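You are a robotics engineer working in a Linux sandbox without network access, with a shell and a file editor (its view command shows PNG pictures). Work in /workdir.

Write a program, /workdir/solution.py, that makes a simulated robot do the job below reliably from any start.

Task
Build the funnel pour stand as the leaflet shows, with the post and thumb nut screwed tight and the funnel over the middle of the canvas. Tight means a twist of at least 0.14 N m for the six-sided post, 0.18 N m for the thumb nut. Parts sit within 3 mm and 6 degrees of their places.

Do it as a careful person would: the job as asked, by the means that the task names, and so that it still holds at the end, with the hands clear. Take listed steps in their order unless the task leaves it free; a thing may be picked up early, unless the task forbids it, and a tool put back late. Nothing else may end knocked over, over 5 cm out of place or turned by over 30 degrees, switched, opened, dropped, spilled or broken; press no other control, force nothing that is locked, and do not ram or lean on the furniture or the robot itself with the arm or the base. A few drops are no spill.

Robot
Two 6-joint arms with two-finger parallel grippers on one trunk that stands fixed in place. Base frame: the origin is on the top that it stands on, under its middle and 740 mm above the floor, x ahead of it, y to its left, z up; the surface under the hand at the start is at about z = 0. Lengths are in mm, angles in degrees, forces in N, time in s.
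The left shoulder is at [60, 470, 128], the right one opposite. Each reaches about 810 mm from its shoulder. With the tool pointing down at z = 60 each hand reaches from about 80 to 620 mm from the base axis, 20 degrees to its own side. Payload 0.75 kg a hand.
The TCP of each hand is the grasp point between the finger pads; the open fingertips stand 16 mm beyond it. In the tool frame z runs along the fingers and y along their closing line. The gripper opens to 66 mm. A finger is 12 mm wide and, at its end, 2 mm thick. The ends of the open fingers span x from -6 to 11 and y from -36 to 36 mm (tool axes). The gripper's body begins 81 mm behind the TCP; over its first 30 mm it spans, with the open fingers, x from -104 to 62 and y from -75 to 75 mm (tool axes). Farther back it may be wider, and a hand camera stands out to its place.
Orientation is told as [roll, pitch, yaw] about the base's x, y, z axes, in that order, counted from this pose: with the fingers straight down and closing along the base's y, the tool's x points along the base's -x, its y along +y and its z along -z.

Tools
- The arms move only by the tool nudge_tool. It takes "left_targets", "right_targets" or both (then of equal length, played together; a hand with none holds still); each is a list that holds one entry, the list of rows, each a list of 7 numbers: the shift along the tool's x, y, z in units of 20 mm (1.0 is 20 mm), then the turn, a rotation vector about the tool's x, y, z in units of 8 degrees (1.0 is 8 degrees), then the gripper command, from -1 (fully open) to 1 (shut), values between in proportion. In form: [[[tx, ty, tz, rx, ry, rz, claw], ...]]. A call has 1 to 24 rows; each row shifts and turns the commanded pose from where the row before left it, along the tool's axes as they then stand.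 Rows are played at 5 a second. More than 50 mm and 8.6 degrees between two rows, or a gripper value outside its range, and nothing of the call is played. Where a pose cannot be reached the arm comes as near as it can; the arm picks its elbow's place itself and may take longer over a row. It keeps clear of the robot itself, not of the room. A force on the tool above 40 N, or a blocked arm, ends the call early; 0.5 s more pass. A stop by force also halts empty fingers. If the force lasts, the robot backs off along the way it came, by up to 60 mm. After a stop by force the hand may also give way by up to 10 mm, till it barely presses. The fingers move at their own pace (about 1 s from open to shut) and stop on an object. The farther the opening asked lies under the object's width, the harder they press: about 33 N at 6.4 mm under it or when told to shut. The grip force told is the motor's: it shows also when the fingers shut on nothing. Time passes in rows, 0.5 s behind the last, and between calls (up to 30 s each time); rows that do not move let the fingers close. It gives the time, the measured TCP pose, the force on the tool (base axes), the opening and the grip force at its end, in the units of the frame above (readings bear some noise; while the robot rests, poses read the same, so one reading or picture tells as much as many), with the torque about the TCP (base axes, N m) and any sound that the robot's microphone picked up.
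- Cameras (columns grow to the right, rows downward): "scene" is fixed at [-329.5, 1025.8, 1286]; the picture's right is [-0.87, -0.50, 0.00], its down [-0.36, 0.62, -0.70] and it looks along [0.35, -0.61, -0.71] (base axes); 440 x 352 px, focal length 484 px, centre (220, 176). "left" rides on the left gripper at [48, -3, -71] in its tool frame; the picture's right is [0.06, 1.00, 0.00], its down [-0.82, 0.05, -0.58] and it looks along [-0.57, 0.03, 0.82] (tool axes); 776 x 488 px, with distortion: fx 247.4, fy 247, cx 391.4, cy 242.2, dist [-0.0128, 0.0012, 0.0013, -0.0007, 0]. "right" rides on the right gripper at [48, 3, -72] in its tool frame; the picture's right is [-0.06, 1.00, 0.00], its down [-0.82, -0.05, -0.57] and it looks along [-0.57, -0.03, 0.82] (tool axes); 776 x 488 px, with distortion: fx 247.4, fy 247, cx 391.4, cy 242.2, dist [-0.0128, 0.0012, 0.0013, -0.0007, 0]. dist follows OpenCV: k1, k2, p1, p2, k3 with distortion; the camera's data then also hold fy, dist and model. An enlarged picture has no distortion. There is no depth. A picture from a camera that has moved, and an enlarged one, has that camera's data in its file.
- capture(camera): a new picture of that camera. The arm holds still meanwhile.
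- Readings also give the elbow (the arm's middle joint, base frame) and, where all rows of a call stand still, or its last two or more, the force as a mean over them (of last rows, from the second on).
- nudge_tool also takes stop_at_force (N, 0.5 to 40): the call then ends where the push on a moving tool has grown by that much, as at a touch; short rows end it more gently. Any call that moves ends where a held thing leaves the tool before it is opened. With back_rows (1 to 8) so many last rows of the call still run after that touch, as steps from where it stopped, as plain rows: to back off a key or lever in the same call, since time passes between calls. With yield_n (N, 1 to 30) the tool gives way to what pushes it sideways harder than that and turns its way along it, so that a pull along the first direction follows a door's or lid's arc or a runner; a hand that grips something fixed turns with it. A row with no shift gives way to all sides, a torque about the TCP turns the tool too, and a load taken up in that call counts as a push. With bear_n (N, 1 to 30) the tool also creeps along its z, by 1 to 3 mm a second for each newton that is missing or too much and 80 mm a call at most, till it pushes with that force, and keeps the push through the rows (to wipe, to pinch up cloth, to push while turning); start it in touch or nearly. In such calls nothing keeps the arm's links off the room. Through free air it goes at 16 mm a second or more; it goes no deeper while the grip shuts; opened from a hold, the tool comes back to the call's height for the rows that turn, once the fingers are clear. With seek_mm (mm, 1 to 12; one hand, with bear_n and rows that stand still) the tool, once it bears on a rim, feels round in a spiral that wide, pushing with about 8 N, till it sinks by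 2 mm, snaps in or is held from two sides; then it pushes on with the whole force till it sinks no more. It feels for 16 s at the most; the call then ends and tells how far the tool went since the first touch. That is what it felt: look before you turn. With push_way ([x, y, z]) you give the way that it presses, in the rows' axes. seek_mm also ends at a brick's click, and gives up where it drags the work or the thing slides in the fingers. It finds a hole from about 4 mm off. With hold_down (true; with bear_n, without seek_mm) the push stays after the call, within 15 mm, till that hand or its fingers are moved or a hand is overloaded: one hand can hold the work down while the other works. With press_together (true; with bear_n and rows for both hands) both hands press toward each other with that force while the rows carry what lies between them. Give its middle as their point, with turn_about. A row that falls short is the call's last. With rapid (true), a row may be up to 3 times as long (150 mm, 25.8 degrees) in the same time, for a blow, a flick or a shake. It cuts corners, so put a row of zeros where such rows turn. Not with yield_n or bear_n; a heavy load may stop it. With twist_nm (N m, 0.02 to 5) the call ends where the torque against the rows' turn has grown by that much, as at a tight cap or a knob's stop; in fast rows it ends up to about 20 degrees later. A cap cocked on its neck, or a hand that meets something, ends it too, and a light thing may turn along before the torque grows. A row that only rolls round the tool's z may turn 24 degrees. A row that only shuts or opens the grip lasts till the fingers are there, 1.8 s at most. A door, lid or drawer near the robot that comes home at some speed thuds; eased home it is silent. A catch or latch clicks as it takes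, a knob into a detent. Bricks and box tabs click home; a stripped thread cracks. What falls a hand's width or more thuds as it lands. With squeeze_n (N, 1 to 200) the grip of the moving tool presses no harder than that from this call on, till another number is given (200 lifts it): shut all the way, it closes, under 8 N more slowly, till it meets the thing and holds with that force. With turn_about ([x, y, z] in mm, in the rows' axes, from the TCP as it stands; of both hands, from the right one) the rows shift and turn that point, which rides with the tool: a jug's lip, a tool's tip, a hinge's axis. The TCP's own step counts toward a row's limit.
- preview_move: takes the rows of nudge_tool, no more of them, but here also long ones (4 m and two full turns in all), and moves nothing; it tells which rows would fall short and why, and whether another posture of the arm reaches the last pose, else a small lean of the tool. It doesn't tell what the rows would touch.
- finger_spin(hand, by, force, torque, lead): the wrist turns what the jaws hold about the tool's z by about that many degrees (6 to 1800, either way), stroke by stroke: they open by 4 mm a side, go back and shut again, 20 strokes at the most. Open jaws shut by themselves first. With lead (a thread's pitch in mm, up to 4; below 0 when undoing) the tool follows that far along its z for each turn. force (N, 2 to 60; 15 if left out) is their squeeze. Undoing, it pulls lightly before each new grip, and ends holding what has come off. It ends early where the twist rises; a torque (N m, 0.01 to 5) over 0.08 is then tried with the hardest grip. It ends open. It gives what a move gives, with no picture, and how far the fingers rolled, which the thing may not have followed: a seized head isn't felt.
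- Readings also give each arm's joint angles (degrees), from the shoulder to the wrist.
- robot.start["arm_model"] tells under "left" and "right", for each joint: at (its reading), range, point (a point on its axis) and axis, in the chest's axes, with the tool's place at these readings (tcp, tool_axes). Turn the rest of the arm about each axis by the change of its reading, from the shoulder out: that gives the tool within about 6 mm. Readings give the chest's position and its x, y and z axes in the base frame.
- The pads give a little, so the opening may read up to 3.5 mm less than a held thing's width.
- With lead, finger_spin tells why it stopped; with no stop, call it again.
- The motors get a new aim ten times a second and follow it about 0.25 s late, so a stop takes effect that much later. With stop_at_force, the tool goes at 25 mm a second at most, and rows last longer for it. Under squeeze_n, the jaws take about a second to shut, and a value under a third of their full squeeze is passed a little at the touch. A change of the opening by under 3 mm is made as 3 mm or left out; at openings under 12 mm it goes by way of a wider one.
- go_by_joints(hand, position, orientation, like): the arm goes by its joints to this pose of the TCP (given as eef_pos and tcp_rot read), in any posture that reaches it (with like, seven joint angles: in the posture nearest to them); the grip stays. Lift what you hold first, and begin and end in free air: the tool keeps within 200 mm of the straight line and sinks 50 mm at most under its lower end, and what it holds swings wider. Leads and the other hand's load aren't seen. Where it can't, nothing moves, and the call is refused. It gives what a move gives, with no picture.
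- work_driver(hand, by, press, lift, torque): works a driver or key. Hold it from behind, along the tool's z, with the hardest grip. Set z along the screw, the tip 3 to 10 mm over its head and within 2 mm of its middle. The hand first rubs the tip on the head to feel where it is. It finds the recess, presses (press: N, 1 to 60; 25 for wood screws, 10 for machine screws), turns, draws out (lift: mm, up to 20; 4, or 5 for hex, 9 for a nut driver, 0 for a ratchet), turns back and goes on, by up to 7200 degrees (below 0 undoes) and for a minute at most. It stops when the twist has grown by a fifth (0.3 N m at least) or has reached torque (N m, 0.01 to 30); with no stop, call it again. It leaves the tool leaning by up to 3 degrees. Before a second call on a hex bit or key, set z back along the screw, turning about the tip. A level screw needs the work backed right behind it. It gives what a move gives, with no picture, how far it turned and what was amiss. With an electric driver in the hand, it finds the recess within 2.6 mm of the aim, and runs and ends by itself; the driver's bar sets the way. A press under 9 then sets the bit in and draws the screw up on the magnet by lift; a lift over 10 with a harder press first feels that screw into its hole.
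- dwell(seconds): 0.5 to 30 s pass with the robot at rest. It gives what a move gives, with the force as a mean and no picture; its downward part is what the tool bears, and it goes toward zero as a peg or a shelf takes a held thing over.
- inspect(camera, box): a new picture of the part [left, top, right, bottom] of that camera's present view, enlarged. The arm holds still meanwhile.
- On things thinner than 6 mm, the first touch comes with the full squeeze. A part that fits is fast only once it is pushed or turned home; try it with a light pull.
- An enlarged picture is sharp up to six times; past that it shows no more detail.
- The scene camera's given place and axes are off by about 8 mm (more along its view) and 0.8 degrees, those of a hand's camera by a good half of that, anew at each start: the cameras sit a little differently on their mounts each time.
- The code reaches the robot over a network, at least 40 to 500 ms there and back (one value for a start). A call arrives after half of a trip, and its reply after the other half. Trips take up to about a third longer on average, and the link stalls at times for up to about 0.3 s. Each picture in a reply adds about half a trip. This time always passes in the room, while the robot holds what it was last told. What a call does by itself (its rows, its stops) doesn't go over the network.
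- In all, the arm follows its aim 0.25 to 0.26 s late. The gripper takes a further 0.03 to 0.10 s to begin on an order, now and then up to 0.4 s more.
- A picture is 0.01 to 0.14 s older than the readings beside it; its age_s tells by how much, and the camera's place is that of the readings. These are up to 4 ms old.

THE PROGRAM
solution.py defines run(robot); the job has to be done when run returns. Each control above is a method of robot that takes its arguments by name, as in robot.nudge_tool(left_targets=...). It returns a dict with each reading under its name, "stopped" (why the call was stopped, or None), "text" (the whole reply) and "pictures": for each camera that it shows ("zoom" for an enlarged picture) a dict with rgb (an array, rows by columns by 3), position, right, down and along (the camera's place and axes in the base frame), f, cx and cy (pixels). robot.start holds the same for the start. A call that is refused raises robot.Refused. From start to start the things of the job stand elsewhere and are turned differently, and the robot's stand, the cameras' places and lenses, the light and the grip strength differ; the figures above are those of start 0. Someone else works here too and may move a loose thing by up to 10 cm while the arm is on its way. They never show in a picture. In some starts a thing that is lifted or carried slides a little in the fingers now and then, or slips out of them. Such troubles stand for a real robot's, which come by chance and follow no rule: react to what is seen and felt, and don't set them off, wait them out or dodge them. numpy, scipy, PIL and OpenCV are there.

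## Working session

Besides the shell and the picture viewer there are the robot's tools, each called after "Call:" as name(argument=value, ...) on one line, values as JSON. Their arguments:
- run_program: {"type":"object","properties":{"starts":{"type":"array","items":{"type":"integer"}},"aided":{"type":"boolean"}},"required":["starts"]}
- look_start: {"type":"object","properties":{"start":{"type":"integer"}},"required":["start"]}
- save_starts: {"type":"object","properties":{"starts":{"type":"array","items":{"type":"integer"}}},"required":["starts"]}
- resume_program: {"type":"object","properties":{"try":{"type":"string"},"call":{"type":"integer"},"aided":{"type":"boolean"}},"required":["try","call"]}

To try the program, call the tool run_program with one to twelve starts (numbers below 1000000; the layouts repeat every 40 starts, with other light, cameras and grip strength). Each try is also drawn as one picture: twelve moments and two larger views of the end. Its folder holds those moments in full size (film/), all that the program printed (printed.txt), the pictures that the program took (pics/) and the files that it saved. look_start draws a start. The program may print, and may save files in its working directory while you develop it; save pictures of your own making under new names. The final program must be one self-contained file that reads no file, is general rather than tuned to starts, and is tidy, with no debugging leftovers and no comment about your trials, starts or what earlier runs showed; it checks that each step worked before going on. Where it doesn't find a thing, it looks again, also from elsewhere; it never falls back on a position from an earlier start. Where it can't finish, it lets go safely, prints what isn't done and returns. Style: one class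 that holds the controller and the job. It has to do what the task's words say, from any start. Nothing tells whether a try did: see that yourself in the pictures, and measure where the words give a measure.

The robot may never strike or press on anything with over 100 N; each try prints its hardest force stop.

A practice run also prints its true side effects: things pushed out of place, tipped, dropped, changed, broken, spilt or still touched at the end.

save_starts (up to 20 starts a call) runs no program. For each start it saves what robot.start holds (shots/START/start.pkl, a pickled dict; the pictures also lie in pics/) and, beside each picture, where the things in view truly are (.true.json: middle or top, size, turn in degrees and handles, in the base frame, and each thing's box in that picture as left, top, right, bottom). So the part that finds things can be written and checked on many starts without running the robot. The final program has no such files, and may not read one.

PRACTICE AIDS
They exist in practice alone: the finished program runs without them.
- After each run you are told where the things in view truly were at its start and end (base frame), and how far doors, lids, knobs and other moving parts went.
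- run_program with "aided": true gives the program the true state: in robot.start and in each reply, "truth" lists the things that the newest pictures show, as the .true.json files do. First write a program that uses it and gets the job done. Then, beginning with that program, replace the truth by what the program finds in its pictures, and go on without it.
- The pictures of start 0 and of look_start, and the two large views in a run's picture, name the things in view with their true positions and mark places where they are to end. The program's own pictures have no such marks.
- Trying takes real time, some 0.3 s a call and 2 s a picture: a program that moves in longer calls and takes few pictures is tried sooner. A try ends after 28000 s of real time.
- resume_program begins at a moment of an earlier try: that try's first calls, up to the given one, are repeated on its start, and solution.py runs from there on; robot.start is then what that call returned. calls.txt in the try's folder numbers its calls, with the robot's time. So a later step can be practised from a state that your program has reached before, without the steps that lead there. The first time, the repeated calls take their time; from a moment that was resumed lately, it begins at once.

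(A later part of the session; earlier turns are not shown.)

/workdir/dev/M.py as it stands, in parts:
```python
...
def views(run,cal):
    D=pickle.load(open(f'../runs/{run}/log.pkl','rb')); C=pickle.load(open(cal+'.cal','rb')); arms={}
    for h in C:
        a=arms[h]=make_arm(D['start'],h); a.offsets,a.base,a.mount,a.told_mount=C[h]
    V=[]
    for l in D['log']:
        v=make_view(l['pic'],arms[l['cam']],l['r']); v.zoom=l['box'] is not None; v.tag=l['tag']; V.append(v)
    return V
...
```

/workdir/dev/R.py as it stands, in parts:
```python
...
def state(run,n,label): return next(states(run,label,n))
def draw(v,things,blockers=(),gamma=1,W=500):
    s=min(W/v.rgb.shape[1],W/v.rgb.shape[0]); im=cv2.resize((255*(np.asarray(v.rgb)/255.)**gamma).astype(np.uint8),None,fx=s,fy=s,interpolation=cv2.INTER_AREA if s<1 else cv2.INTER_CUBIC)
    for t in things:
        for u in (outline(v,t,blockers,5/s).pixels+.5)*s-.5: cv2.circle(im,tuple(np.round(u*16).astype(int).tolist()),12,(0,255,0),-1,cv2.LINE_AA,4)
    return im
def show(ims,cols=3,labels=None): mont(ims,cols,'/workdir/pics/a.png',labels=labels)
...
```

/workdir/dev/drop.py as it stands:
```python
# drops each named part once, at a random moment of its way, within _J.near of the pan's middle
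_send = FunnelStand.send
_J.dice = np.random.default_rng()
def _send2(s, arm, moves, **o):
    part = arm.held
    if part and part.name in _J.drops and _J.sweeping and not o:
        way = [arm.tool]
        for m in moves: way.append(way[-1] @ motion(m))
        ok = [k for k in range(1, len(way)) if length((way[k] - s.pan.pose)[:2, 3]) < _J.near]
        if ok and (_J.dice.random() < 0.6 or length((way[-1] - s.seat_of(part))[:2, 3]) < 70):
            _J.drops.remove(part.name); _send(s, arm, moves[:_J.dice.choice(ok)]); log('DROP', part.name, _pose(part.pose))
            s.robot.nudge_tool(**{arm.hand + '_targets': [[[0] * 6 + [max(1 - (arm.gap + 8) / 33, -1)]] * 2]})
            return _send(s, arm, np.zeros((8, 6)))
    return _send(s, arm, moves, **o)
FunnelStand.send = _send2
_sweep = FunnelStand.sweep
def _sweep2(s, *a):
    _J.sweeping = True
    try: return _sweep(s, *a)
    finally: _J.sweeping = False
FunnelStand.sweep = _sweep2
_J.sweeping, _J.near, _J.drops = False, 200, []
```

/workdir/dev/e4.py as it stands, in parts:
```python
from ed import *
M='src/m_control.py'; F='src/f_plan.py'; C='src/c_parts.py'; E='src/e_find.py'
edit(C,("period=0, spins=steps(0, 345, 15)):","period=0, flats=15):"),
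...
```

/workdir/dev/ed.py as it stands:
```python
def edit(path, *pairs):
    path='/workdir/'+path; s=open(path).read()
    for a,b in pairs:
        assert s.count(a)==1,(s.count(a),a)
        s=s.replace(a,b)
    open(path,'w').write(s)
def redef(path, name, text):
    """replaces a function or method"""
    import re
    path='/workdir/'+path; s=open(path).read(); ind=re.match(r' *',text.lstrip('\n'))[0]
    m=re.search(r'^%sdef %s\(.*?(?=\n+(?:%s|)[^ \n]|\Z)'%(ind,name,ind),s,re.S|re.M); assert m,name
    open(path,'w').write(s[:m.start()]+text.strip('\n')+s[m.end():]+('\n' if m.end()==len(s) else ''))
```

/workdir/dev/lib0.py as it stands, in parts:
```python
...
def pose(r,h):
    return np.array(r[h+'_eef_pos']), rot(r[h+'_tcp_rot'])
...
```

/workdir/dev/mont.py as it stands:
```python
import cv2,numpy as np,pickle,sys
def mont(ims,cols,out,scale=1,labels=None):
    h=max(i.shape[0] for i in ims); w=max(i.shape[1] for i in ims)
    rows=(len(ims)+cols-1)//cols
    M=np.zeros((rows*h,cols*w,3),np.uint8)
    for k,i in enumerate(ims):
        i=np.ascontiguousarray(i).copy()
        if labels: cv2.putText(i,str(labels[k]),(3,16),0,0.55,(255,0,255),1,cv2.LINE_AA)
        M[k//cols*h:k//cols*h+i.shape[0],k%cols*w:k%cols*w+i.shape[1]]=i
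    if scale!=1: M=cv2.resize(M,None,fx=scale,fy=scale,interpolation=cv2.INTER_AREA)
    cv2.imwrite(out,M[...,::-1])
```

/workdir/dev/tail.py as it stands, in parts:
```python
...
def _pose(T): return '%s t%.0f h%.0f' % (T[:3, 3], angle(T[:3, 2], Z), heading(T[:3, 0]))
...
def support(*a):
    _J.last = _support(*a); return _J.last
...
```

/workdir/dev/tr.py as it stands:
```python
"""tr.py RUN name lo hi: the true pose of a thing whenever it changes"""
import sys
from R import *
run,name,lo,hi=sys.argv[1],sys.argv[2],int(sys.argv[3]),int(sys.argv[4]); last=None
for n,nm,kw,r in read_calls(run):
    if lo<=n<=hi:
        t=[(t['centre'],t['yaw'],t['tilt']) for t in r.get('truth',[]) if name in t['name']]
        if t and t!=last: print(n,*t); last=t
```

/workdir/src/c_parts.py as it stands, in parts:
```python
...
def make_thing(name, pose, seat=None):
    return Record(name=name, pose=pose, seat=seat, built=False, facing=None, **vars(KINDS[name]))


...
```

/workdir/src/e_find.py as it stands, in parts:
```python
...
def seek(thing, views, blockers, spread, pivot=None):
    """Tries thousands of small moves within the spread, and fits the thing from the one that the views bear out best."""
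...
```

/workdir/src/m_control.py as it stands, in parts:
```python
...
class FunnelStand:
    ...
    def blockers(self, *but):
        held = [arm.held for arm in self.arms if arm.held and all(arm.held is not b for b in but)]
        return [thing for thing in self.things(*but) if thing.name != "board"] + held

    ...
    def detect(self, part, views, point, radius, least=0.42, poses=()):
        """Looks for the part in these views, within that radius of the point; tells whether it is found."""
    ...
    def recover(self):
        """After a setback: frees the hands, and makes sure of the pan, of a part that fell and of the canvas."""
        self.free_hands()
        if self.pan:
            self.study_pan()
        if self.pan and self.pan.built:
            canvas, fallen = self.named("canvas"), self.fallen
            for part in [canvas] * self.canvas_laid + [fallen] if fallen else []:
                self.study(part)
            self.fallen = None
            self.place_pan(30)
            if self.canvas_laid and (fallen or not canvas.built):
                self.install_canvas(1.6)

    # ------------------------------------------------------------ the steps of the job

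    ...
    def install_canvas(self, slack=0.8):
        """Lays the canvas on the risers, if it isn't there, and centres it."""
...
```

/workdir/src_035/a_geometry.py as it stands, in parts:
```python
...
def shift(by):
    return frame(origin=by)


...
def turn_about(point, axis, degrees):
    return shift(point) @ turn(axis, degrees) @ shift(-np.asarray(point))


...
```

```bash
cd /workdir/dev; python3 - <<'E'
from ed import *
edit('src/m_control.py',('''                self.install_canvas(1.6)

''','''                self.install_canvas(1.2)

'''))
E
echo "_J.drops=['riser','riser','sleeve','ring arm','nut','funnel','divider']; _J.most=4" > d1.py; python3 mk.py drop.py d1.py
```

```text
(no output)
```

Call:
run_program(starts=[63,65,66,67], aided=true)

```text
start 63: the program ran to its end; ended at 2617 s after 1391 calls; force stops 0; side effects: none; picture: runs/038_start63/film.png
truly, at the start (base frame, mm): drip pan middle [349.0, 61.0, 11.0], turned -90.0 degrees; canvas riser middle [433.0, 421.0, 21.0], turned -124.0 degrees; canvas riser middle [463.0, 366.0, 21.0], turned 59.0 degrees; canvas riser middle [258.0, 236.0, 21.0], turned 16.0 degrees; canvas riser middle [361.0, 216.0, 21.0], turned 65.0 degrees; small canvas middle [325.0, 325.0, 49.0], turned -90.0 degrees; spacer sleeve middle [385.0, -72.0, 17.0], turned 8.0 degrees; ring arm middle [335.0, -250.0, 16.0], turned -90.0 degrees; pouring funnel middle [492.0, -109.0, 22.0], turned -20.0 degrees; funnel divider middle [335.0, -150.0, 28.0], turned -65.0 degrees; six-sided post middle [455.0, -285.0, 82.0], turned 90.0 degrees; thumb nut middle [192.0, -244.0, 8.0], turned 61.0 degrees; funnel board middle [365.0, -205.0, 31.0], turned -90.0 degrees; riser board middle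 [365.0, 325.0, 21.0], turned -90.0 degrees; funnel stand leaflet middle [631.0, 15.0, 133.0], turned -93.0 degrees; red painting t-shirt middle [306.0, -479.0, 35.0], its own corners (two of the hem, then the upper outer ends) [[246.0, -503.0, 1.0], [297.0, -456.0, 1.0], [412.0, -490.0, 1.0], [330.0, -518.0, 1.0]], the middle of its top edge [322.0, -500.0, 77.0], 17% lying open
truly, at the end (base frame, mm): drip pan middle [179.0, 22.0, 11.0], turned -84.0 degrees; canvas riser middle [185.0, 83.0, 23.0], turned -122.0 degrees; canvas riser middle [197.0, -37.0, 23.0], turned 15.0 degrees; canvas riser middle [125.0, -43.0, 23.0], turned -108.0 degrees; canvas riser middle [112.0, 75.0, 23.0], turned -102.0 degrees; small canvas middle [155.0, 20.0, 46.0], turned 95.0 degrees; spacer sleeve middle [259.0, 31.0, 101.0], turned 144.0 degrees; ring arm middle [207.0, -1.0, 136.0], turned -59.0 degrees; pouring funnel middle [158.0, -213.0, 20.0], turned 177.0 degrees; funnel divider middle [333.0, -151.0, 28.0], turned -66.0 degrees; six-sided post middle [259.0, 31.0, 84.0], turned -117.0 degrees; thumb nut middle [259.0, 31.0, 154.0], turned -60.0 degrees; red painting t-shirt middle [306.0, -479.0, 35.0], its own corners (two of the hem, then the upper outer ends) [[246.0, -503.0, 1.0], [297.0, -456.0, 1.0], [412.0, -490.0, 1.0], [330.0, -518.0, 1.0]], the middle of its top edge [322.0, -500.0, 77.0], 17% lying open; riser board middle [364.0, 325.0, 21.0], turned -90.0 degrees; funnel board middle [362.0, -206.0, 31.0], turned -90.0 degrees; funnel stand leaflet middle [631.0, 15.0, 133.0], turned -93.0 degrees
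Setback: the left hand lost its hold
Setback: the left hand lost its hold
Setback: the right hand lost its hold
Setback: the right hand lost its hold
Setback: the right hand lost its hold
Setback: the right hand lost its hold
Setback: the funnel can't be made out
Setback: the ring arm has moved
Setback: something is in the left hand's way
Setback: a pose is out of reach
halted in step 13

start 65: the program ran to its end; ended at 2114 s after 1205 calls; force stops 0; side effects: none; picture: runs/038_start65/film.png
truly, at the start (base frame, mm): drip pan middle [360.0, 2.0, 11.0], turned -91.0 degrees; canvas riser middle [448.0, 304.0, 21.0], turned 75.0 degrees; canvas riser middle [352.0, 157.0, 12.0], turned -169.0 degrees; canvas riser middle [464.0, 350.0, 21.0], turned 1.0 degrees; canvas riser middle [427.0, 248.0, 21.0], turned 42.0 degrees; small canvas middle [331.0, 296.0, 49.0], turned -96.0 degrees; spacer sleeve middle [458.0, -285.0, 31.0], turned 90.0 degrees; ring arm middle [337.0, -305.0, 16.0], turned -90.0 degrees; pouring funnel middle [443.0, -200.0, 49.0], turned 90.0 degrees; funnel divider middle [359.0, -159.0, 28.0], turned -100.0 degrees; six-sided post middle [457.0, -340.0, 82.0], turned 90.0 degrees; thumb nut middle [195.0, -186.0, 8.0], turned -62.0 degrees; riser board middle [371.0, 291.0, 21.0], turned -96.0 degrees; funnel board middle [368.0, -260.0, 31.0], turned -90.0 degrees; funnel stand leaflet middle [630.0, 27.0, 133.0], turned -93.0 degrees; red painting t-shirt middle [306.0, -529.0, 35.0], its own corners (two of the hem, then the upper outer ends) [[246.0, -553.0, 1.0], [297.0, -506.0, 1.0], [412.0, -540.0, 1.0], [330.0, -568.0, 1.0]], the middle of its top edge [322.0, -550.0, 77.0], 17% lying open
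truly, at the end (base frame, mm): drip pan middle [197.0, -29.0, 11.0], turned -92.0 degrees; canvas riser middle [206.0, -90.0, 23.0], turned 77.0 degrees; canvas riser middle [134.0, -87.0, 23.0], turned -7.0 degrees; canvas riser middle [139.0, 32.0, 23.0], turned 163.0 degrees; canvas riser middle [211.0, 30.0, 23.0], turned 91.0 degrees; small canvas middle [172.0, -29.0, 46.0], turned 87.0 degrees; spacer sleeve middle [277.0, -32.0, 101.0], turned 77.0 degrees; ring arm middle [217.0, -31.0, 136.0], turned -92.0 degrees; pouring funnel middle [267.0, -62.0, 28.0], turned 57.0 degrees; funnel divider middle [357.0, -160.0, 28.0], turned -101.0 degrees; six-sided post middle [277.0, -33.0, 84.0], turned -92.0 degrees; thumb nut middle [277.0, -32.0, 154.0], turned -135.0 degrees; riser board middle [371.0, 291.0, 21.0], turned -96.0 degrees; funnel board middle [364.0, -261.0, 31.0], turned -91.0 degrees; yellow towel middle [335.0, 536.0, 22.0], its own corners [[279.0, 580.0, 1.0], [241.0, 496.0, 28.0], [267.0, 469.0, 1.0], [475.0, 474.0, 3.0]], 28% lying open; funnel stand leaflet middle [630.0, 27.0, 133.0], turned -93.0 degrees
Setback: the right hand lost its hold
Setback: the left hand lost its hold
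Setback: the right hand lost its hold
Setback: the right hand lost its hold
Setback: the right hand lost its hold
Setback: the right hand lost its hold
Setback: the funnel can't be grasped
Setback: the funnel can't be grasped
Setback: the funnel can't be grasped
halted in step 13

start 66: the program ran to its end; ended at 2692 s after 1272 calls; force stops 1, the hardest at 40 N; side effects: none; picture: runs/038_start66/film.png
truly, at the start (base frame, mm): drip pan middle [319.0, -51.0, 11.0], turned 8.0 degrees; canvas riser middle [401.0, 302.0, 21.0], turned 93.0 degrees; canvas riser middle [358.0, 147.0, 21.0], turned 59.0 degrees; canvas riser middle [401.0, 205.0, 21.0], turned -85.0 degrees; canvas riser middle [411.0, 129.0, 21.0], turned 93.0 degrees; small canvas middle [276.0, 208.0, 49.0], turned -87.0 degrees; spacer sleeve middle [402.0, -337.0, 31.0], turned 92.0 degrees; ring arm middle [283.0, -362.0, 16.0], turned -88.0 degrees; pouring funnel middle [384.0, -253.0, 49.0], turned 92.0 degrees; funnel divider middle [299.0, -256.0, 28.0], turned 112.0 degrees; six-sided post middle [404.0, -392.0, 82.0], turned 92.0 degrees; thumb nut middle [195.0, -253.0, 14.0], turned 166.0 degrees; funnel board middle [312.0, -315.0, 31.0], turned -88.0 degrees; riser board middle [316.0, 210.0, 21.0], turned -87.0 degrees; funnel stand leaflet middle [576.0, -36.0, 133.0], turned -88.0 degrees; red painting t-shirt middle [256.0, -579.0, 35.0], its own corners (two of the hem, then the upper outer ends) [[197.0, -603.0, 1.0], [247.0, -556.0, 1.0], [362.0, -589.0, 1.0], [281.0, -618.0, 1.0]], the middle of its top edge [272.0, -600.0, 77.0], 17% lying open
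truly, at the end (base frame, mm): drip pan middle [206.0, -64.0, 11.0], turned 18.0 degrees; canvas riser middle [145.0, -73.0, 23.0], turned -71.0 degrees; canvas riser middle [282.0, -103.0, 23.0], turned 156.0 degrees; canvas riser middle [259.0, -35.0, 23.0], turned -91.0 degrees; canvas riser middle [167.0, -141.0, 23.0], turned 28.0 degrees; small canvas middle [213.0, -88.0, 46.0], turned -161.0 degrees; spacer sleeve middle [181.0, 12.0, 101.0], turned 55.0 degrees; ring arm middle [199.0, -46.0, 136.0], turned 18.0 degrees; pouring funnel middle [213.0, -88.0, 121.0], turned -102.0 degrees; funnel divider middle [213.0, -88.0, 158.0], turned 108.0 degrees; six-sided post middle [181.0, 12.0, 84.0], turned -72.0 degrees; thumb nut middle [181.0, 12.0, 154.0], turned -121.0 degrees; funnel board middle [310.0, -316.0, 31.0], turned -88.0 degrees; yellow towel middle [285.0, 486.0, 22.0], its own corners [[229.0, 531.0, 1.0], [191.0, 446.0, 28.0], [217.0, 419.0, 1.0], [424.0, 424.0, 3.0]], 28% lying open; riser board middle [316.0, 210.0, 21.0], turned -87.0 degrees; red painting t-shirt middle [256.0, -579.0, 35.0], its own corners (two of the hem, then the upper outer ends) [[197.0, -603.0, 1.0], [247.0, -556.0, 1.0], [362.0, -589.0, 1.0], [281.0, -618.0, 1.0]], the middle of its top edge [272.0, -600.0, 77.0], 17% lying open
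Setback: the left hand lost its hold
Setback: the left hand lost its hold
Setback: the right hand lost its hold
Setback: the right hand lost its hold
Setback: the right hand lost its hold
Setback: the right hand lost its hold
Setback: the right hand lost its hold
The stand is built.

start 67: the program ran to its end; ended at 2790 s after 1464 calls; force stops 2, the hardest at 40 N; side effects: none; picture: runs/038_start67/film.png
truly, at the start (base frame, mm): drip pan middle [380.0, -34.0, 11.0], turned -92.0 degrees; canvas riser middle [431.0, 304.0, 21.0], turned 13.0 degrees; canvas riser middle [455.0, 254.0, 21.0], turned 90.0 degrees; canvas riser middle [461.0, 363.0, 15.0], turned -162.0 degrees; canvas riser middle [436.0, 106.0, 19.0], turned -3.0 degrees; small canvas middle [325.0, 225.0, 49.0], turned -90.0 degrees; spacer sleeve middle [488.0, -334.0, 31.0], turned -79.0 degrees; ring arm middle [335.0, -350.0, 16.0], turned -90.0 degrees; pouring funnel middle [440.0, -245.0, 49.0], turned 90.0 degrees; funnel divider middle [260.0, -186.0, 26.0], turned 91.0 degrees; six-sided post middle [455.0, -385.0, 82.0], turned 90.0 degrees; thumb nut middle [186.0, -326.0, 8.0], turned -85.0 degrees; riser board middle [365.0, 225.0, 21.0], turned -90.0 degrees; funnel board middle [365.0, -305.0, 31.0], turned -90.0 degrees; funnel stand leaflet middle [625.0, -7.0, 133.0], turned -86.0 degrees; yellow towel middle [335.0, 486.0, 22.0], its own corners [[279.0, 531.0, 1.0], [241.0, 446.0, 28.0], [267.0, 419.0, 1.0], [474.0, 424.0, 3.0]], 28% lying open
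truly, at the end (base frame, mm): drip pan middle [217.0, -16.0, 11.0], turned -110.0 degrees; canvas riser middle [207.0, -76.0, 23.0], turned 95.0 degrees; canvas riser middle [182.0, 61.0, 23.0], turned -49.0 degrees; canvas riser middle [140.0, -51.0, 23.0], turned -14.0 degrees; canvas riser middle [249.0, 37.0, 23.0], turned 20.0 degrees; small canvas middle [194.0, -7.0, 46.0], turned 69.0 degrees; spacer sleeve middle [293.0, -44.0, 101.0], turned 27.0 degrees; ring arm middle [254.0, -90.0, 134.0], turned -40.0 degrees; pouring funnel middle [439.0, -245.0, 49.0], turned 90.0 degrees; funnel divider middle [200.0, -129.0, 21.0], turned -121.0 degrees; six-sided post middle [292.0, -43.0, 84.0], turned -35.0 degrees; thumb nut middle [292.0, -44.0, 154.0], turned -1.0 degrees; funnel board middle [363.0, -305.0, 31.0], turned -90.0 degrees; yellow towel middle [335.0, 486.0, 22.0], its own corners [[279.0, 531.0, 1.0], [241.0, 446.0, 28.0], [267.0, 419.0, 1.0], [474.0, 424.0, 3.0]], 28% lying open; riser board middle [365.0, 225.0, 21.0], turned -90.0 degrees; funnel stand leaflet middle [625.0, -7.0, 133.0], turned -86.0 degrees
Setback: the left hand lost its hold
Setback: the left hand lost its hold
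Setback: the right hand lost its hold
Setback: the right hand lost its hold
Setback: the right hand lost its hold
Setback: the canvas can't be grasped
Setback: the fingers missed the canvas
Setback: the nut doesn't come tight
Setback: the nut doesn't come tight
Setback: the nut doesn't come tight
halted in step 11
```

```bash
cd /workdir/dev
grep -h "DROP\|SETBACK\|STOP.*force\|STEP 1[1-9]" ../runs/038_start67/out.txt | cut -c1-130; n=$(grep "DROP nut" ../runs/038_start67/out.txt | cut -c2-5); ./lg 038_start67 $n $((n+230)) | grep -v "track_base\|place_pan\|plan_pan" | cut -c1-150 | head -60
```

```text
#86       STOP stopped in row 5 (right hand): the force on the tool passed its limit at 40 N (the reading
#88       STOP stopped in row 5 (right hand): the force on the tool passed its limit at 40 N (the reading
#122      DROP riser [246.7  36.9  41. ] t1 h-65
#124      SETBACK the left hand lost its hold
#167      DROP riser [357.6  50.   66.1] t0 h94
#169      SETBACK the left hand lost its hold
#595      DROP sleeve [334.7 -73.1 173.4] t0 h20
#597      SETBACK the right hand lost its hold
#699      DROP ring arm [299.9 -54.4 176. ] t1 h169
#701      SETBACK the right hand lost its hold
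#776  STEP 11
#795      DROP nut [ 254.3 -201.1  157.5] t1 h-117
#797      SETBACK the right hand lost its hold
#829        SETBACK the canvas can't be grasped
#853        SETBACK the fingers missed the canvas
#873  STEP 11
#1097   SETBACK the nut doesn't come tight
#1104 STEP 11
#1284   SETBACK the nut doesn't come tight
#1291 STEP 11
#1457   SETBACK the nut doesn't come tight
#795      DROP nut [ 254.3 -201.1  157.5] t1 h-117
#797      SETBACK the right hand lost its hold
#797  recover
#812    find canvas [190.7  -8.4  48. ] t0 h-111 0.60/0.13 
#821    find nut [ 211.6 -164.5   55.2] t41 h28 0.22/0.16 
#821    find nut [ 284.7 -295.5    0.2] t1 h-2 0.74/0.51 
#829    find nut [ 284.2 -295.     1. ] t1 h145 0.73/0.90 
#829    install_canvas 1.2
#829      move_canvas canvas
#829        SETBACK the canvas can't be grasped
#829  recover
#836    install_canvas 1.2
#844      find canvas [179.9 -36.9  39.9] t1 h69 0.54/0.31 
#844      move_canvas canvas
#844        plan_canvas NONE (3s)
#844        plan_canvas 4.9 pick [159.8 -96.8  47.9] lean 90>59 tilt 15 place [173.1 -66.4  46.8] lean 90>60 tilt 20 (5s)
#853        SETBACK the fingers missed the canvas
#853  recover
#861    install_canvas 1.2
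#869      find canvas [191.5  -5.7  40.1] t5 h69 0.44/0.29 
#873      gauge canvas [  0.5  -0.7  -0.1 179.5] 0.79 
#873  STEP 11
#873  install nut
#881    find nut [ 283.1 -293.4    2. ] t1 h-1 0.79/0.91 
#881    plan_move right 3.0 pick [ 283.  -293.5   24. ] lean 0>152 place [292.2 -40.8 176.3] lean 0>-45  
#891    insert right nut
#896      measure_grip in tool [-0.3  0.8 20.3] axis [   0.5   -0.1 -100. ] h74 0.72 
#911      feel_down True foot [ 0.4 -0.1  0.6] 
#912      lower True miss [-0.3 -0.  -8.4] F[ -4.9 -10.1  -2.8] gap 27.1 
#924    find nut [292.6 -43.1 141.8] t4 h30 0.69/0.88 
#924    gone divider 
#924    find divider [ 189.3 -125.6   17.1] t45 h67 0.36/0.45 
#930    find divider [ 178.7 -119.    28.4] t98 h114 0.43/0.52 
#930    on_seat True [-0.1  1.1 -3.6] 
#930  tighten nut
```

```bash
cd /workdir/dev; python3 tr.py 038_start67 nut 795 930 | cut -c1-100 | tail -12 | tr '\n' ' '; cat > n8.py <<'E'
from R import *
sol.log=lambda *a:None
ims=[]
J,(a,k)=state('038_start67',881,'detect'); part,views=a[:2]; print(len(views),a[2:],k)
J.detect(*a,**k); ims+=[draw(v,[part],W=400) for v in views[1::2]]
for flip in (0,180):
  for dz in (-4,0,4):
    t=make_thing('nut',shift(dz*Z)@part.pose@turn_about(10*Z,X,flip)); seek(t,views,[],(2,2,2,2,2,1)); print(flip,sol._pose(t.pose),support(t,views,[]))
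J,(a,k)=state('038_start67',812,'detect'); part,views=a[:2]; print(len(views),a[2:],k); old=part.pose
_s=sol.support
def s2(t,*a):
    r=_s(t,*a); print('   cand',sol._pose(t.pose),'%.2f/%.2f'%r); return r
sol.support=s2
J.detect(*a,**k); ims+=[draw(v,[part],J.blockers(part),W=500) for v in views]
show(ims,3)
E
python3 n8.py | cat
```

```text
902 ([292.0, -44.0, 173.0], 59.0, 179) 904 ([292.0, -43.0, 172.0], 59.0, 179) 905 ([291.0, -43.0, 170.0], 59.0, 180) 906 ([291.0, -43.0, 169.0], 59.0, 179) 907 ([292.0, -43.0, 169.0], 59.0, 179) 908 ([292.0, -43.0, 167.0], 59.0, 179) 909 ([292.0, -43.0, 166.0], 59.0, 179) 910 ([292.0, -43.0, 165.0], 59.0, 179) 912 ([292.0, -43.0, 156.0], 60.0, 179) 913 ([291.0, -44.0, 154.0], 165.0, 179) 914 ([292.0, -44.0, 154.0], 164.0, 179) 915 ([292.0, -44.0, 154.0], 164.0, 178) 4 (array([ 284.2, -294.9,    8.5]), 25) {'poses': [array([[  -0. ,   -1. ,   -0. ,  284.2],
       [   1. ,   -0. ,    0. , -294.9],
       [   0. ,   -0. ,    1. ,    1. ],
       [   0. ,    0. ,    0. ,    1. ]])]}
0 [ 283.1 -293.4    2. ] t1 h-102 (np.float64(0.789581887260656), np.float64(0.9135178592660133))
0 [ 283.1 -293.4    2. ] t1 h-102 (np.float64(0.7901982455505187), np.float64(0.9133416471647415))
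0 [ 283.1 -293.4    2. ] t1 h-103 (np.float64(0.790577834651543), np.float64(0.9142279233620152))
180 [ 283.  -293.6   21.9] t179 h-102 (np.float64(0.7074840078383818), np.float64(0.9149168663857377))
180 [ 283.  -293.6   21.9] t179 h-103 (np.float64(0.7085645189045786), np.float64(0.9149355219411935))
180 [ 283.  -293.6   21.9] t179 h-102 (np.float64(0.708170499608396), np.float64(0.9155519392162105))
4 (array([191.7,  -5.9,  46.1]), 25) {'poses': [array([[ -0.4,   0.9,   0. , 191.7],
       [ -0.9,  -0.4,   0. ,  -6. ],
       [  0. ,  -0. ,   1. ,  38.1],
       [  0. ,   0. ,   0. ,   1. ]])]}
   cand [192.6  -5.7  38.1] t1 h-111 0.52/0.27
   cand [190.7  -8.4  48. ] t0 h-111 0.60/0.13
   cand [198.5  11.8  52.5] t1 h69 0.44/0.34
   cand [198.6  12.2  53.3] t4 h69 0.43/0.21
```

View /workdir/pics/a.png

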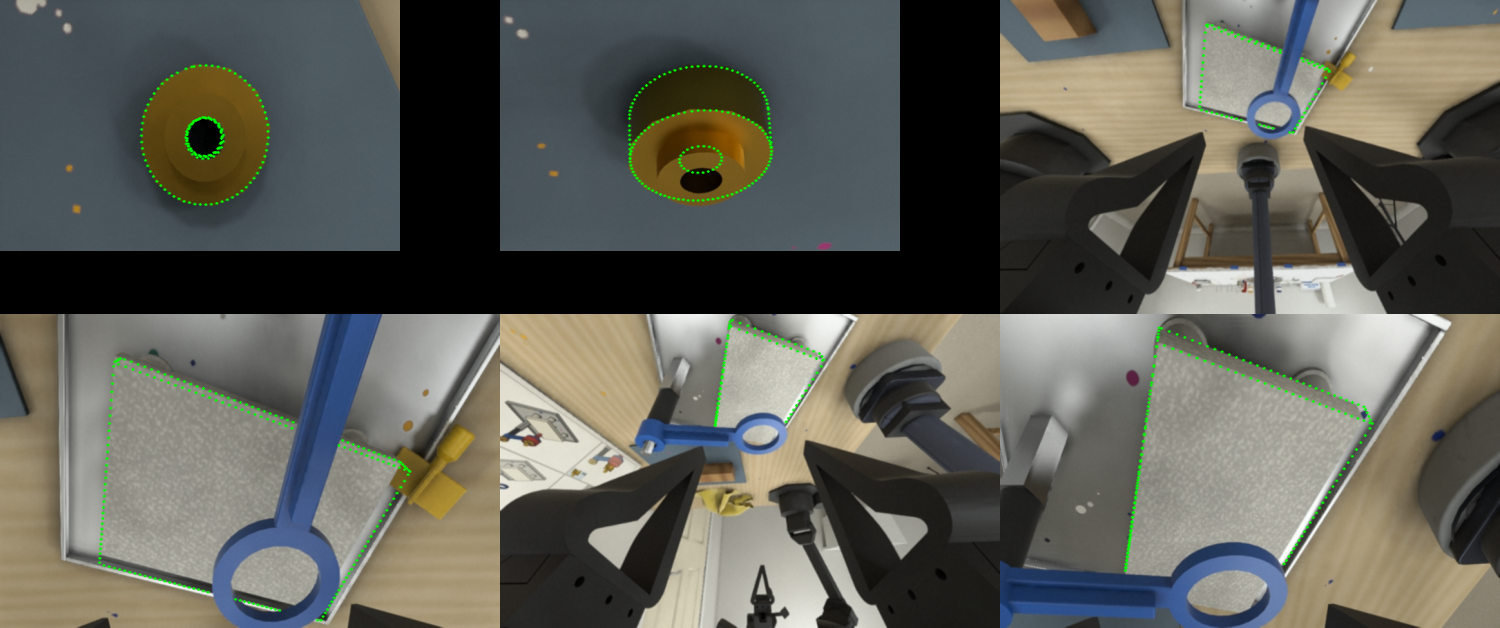

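```bash
cd /workdir; ls; wc -l src/*
```

```text
dev
pics
runs
shots
solution.py
src
src_032
src_033
src_035
start0
   214 src/a_geometry.py
   115 src/b_shapes.py
    99 src/c_parts.py
   175 src/d_vision.py
   229 src/e_find.py
   380 src/f_plan.py
   778 src/m_control.py
  1990 total
```

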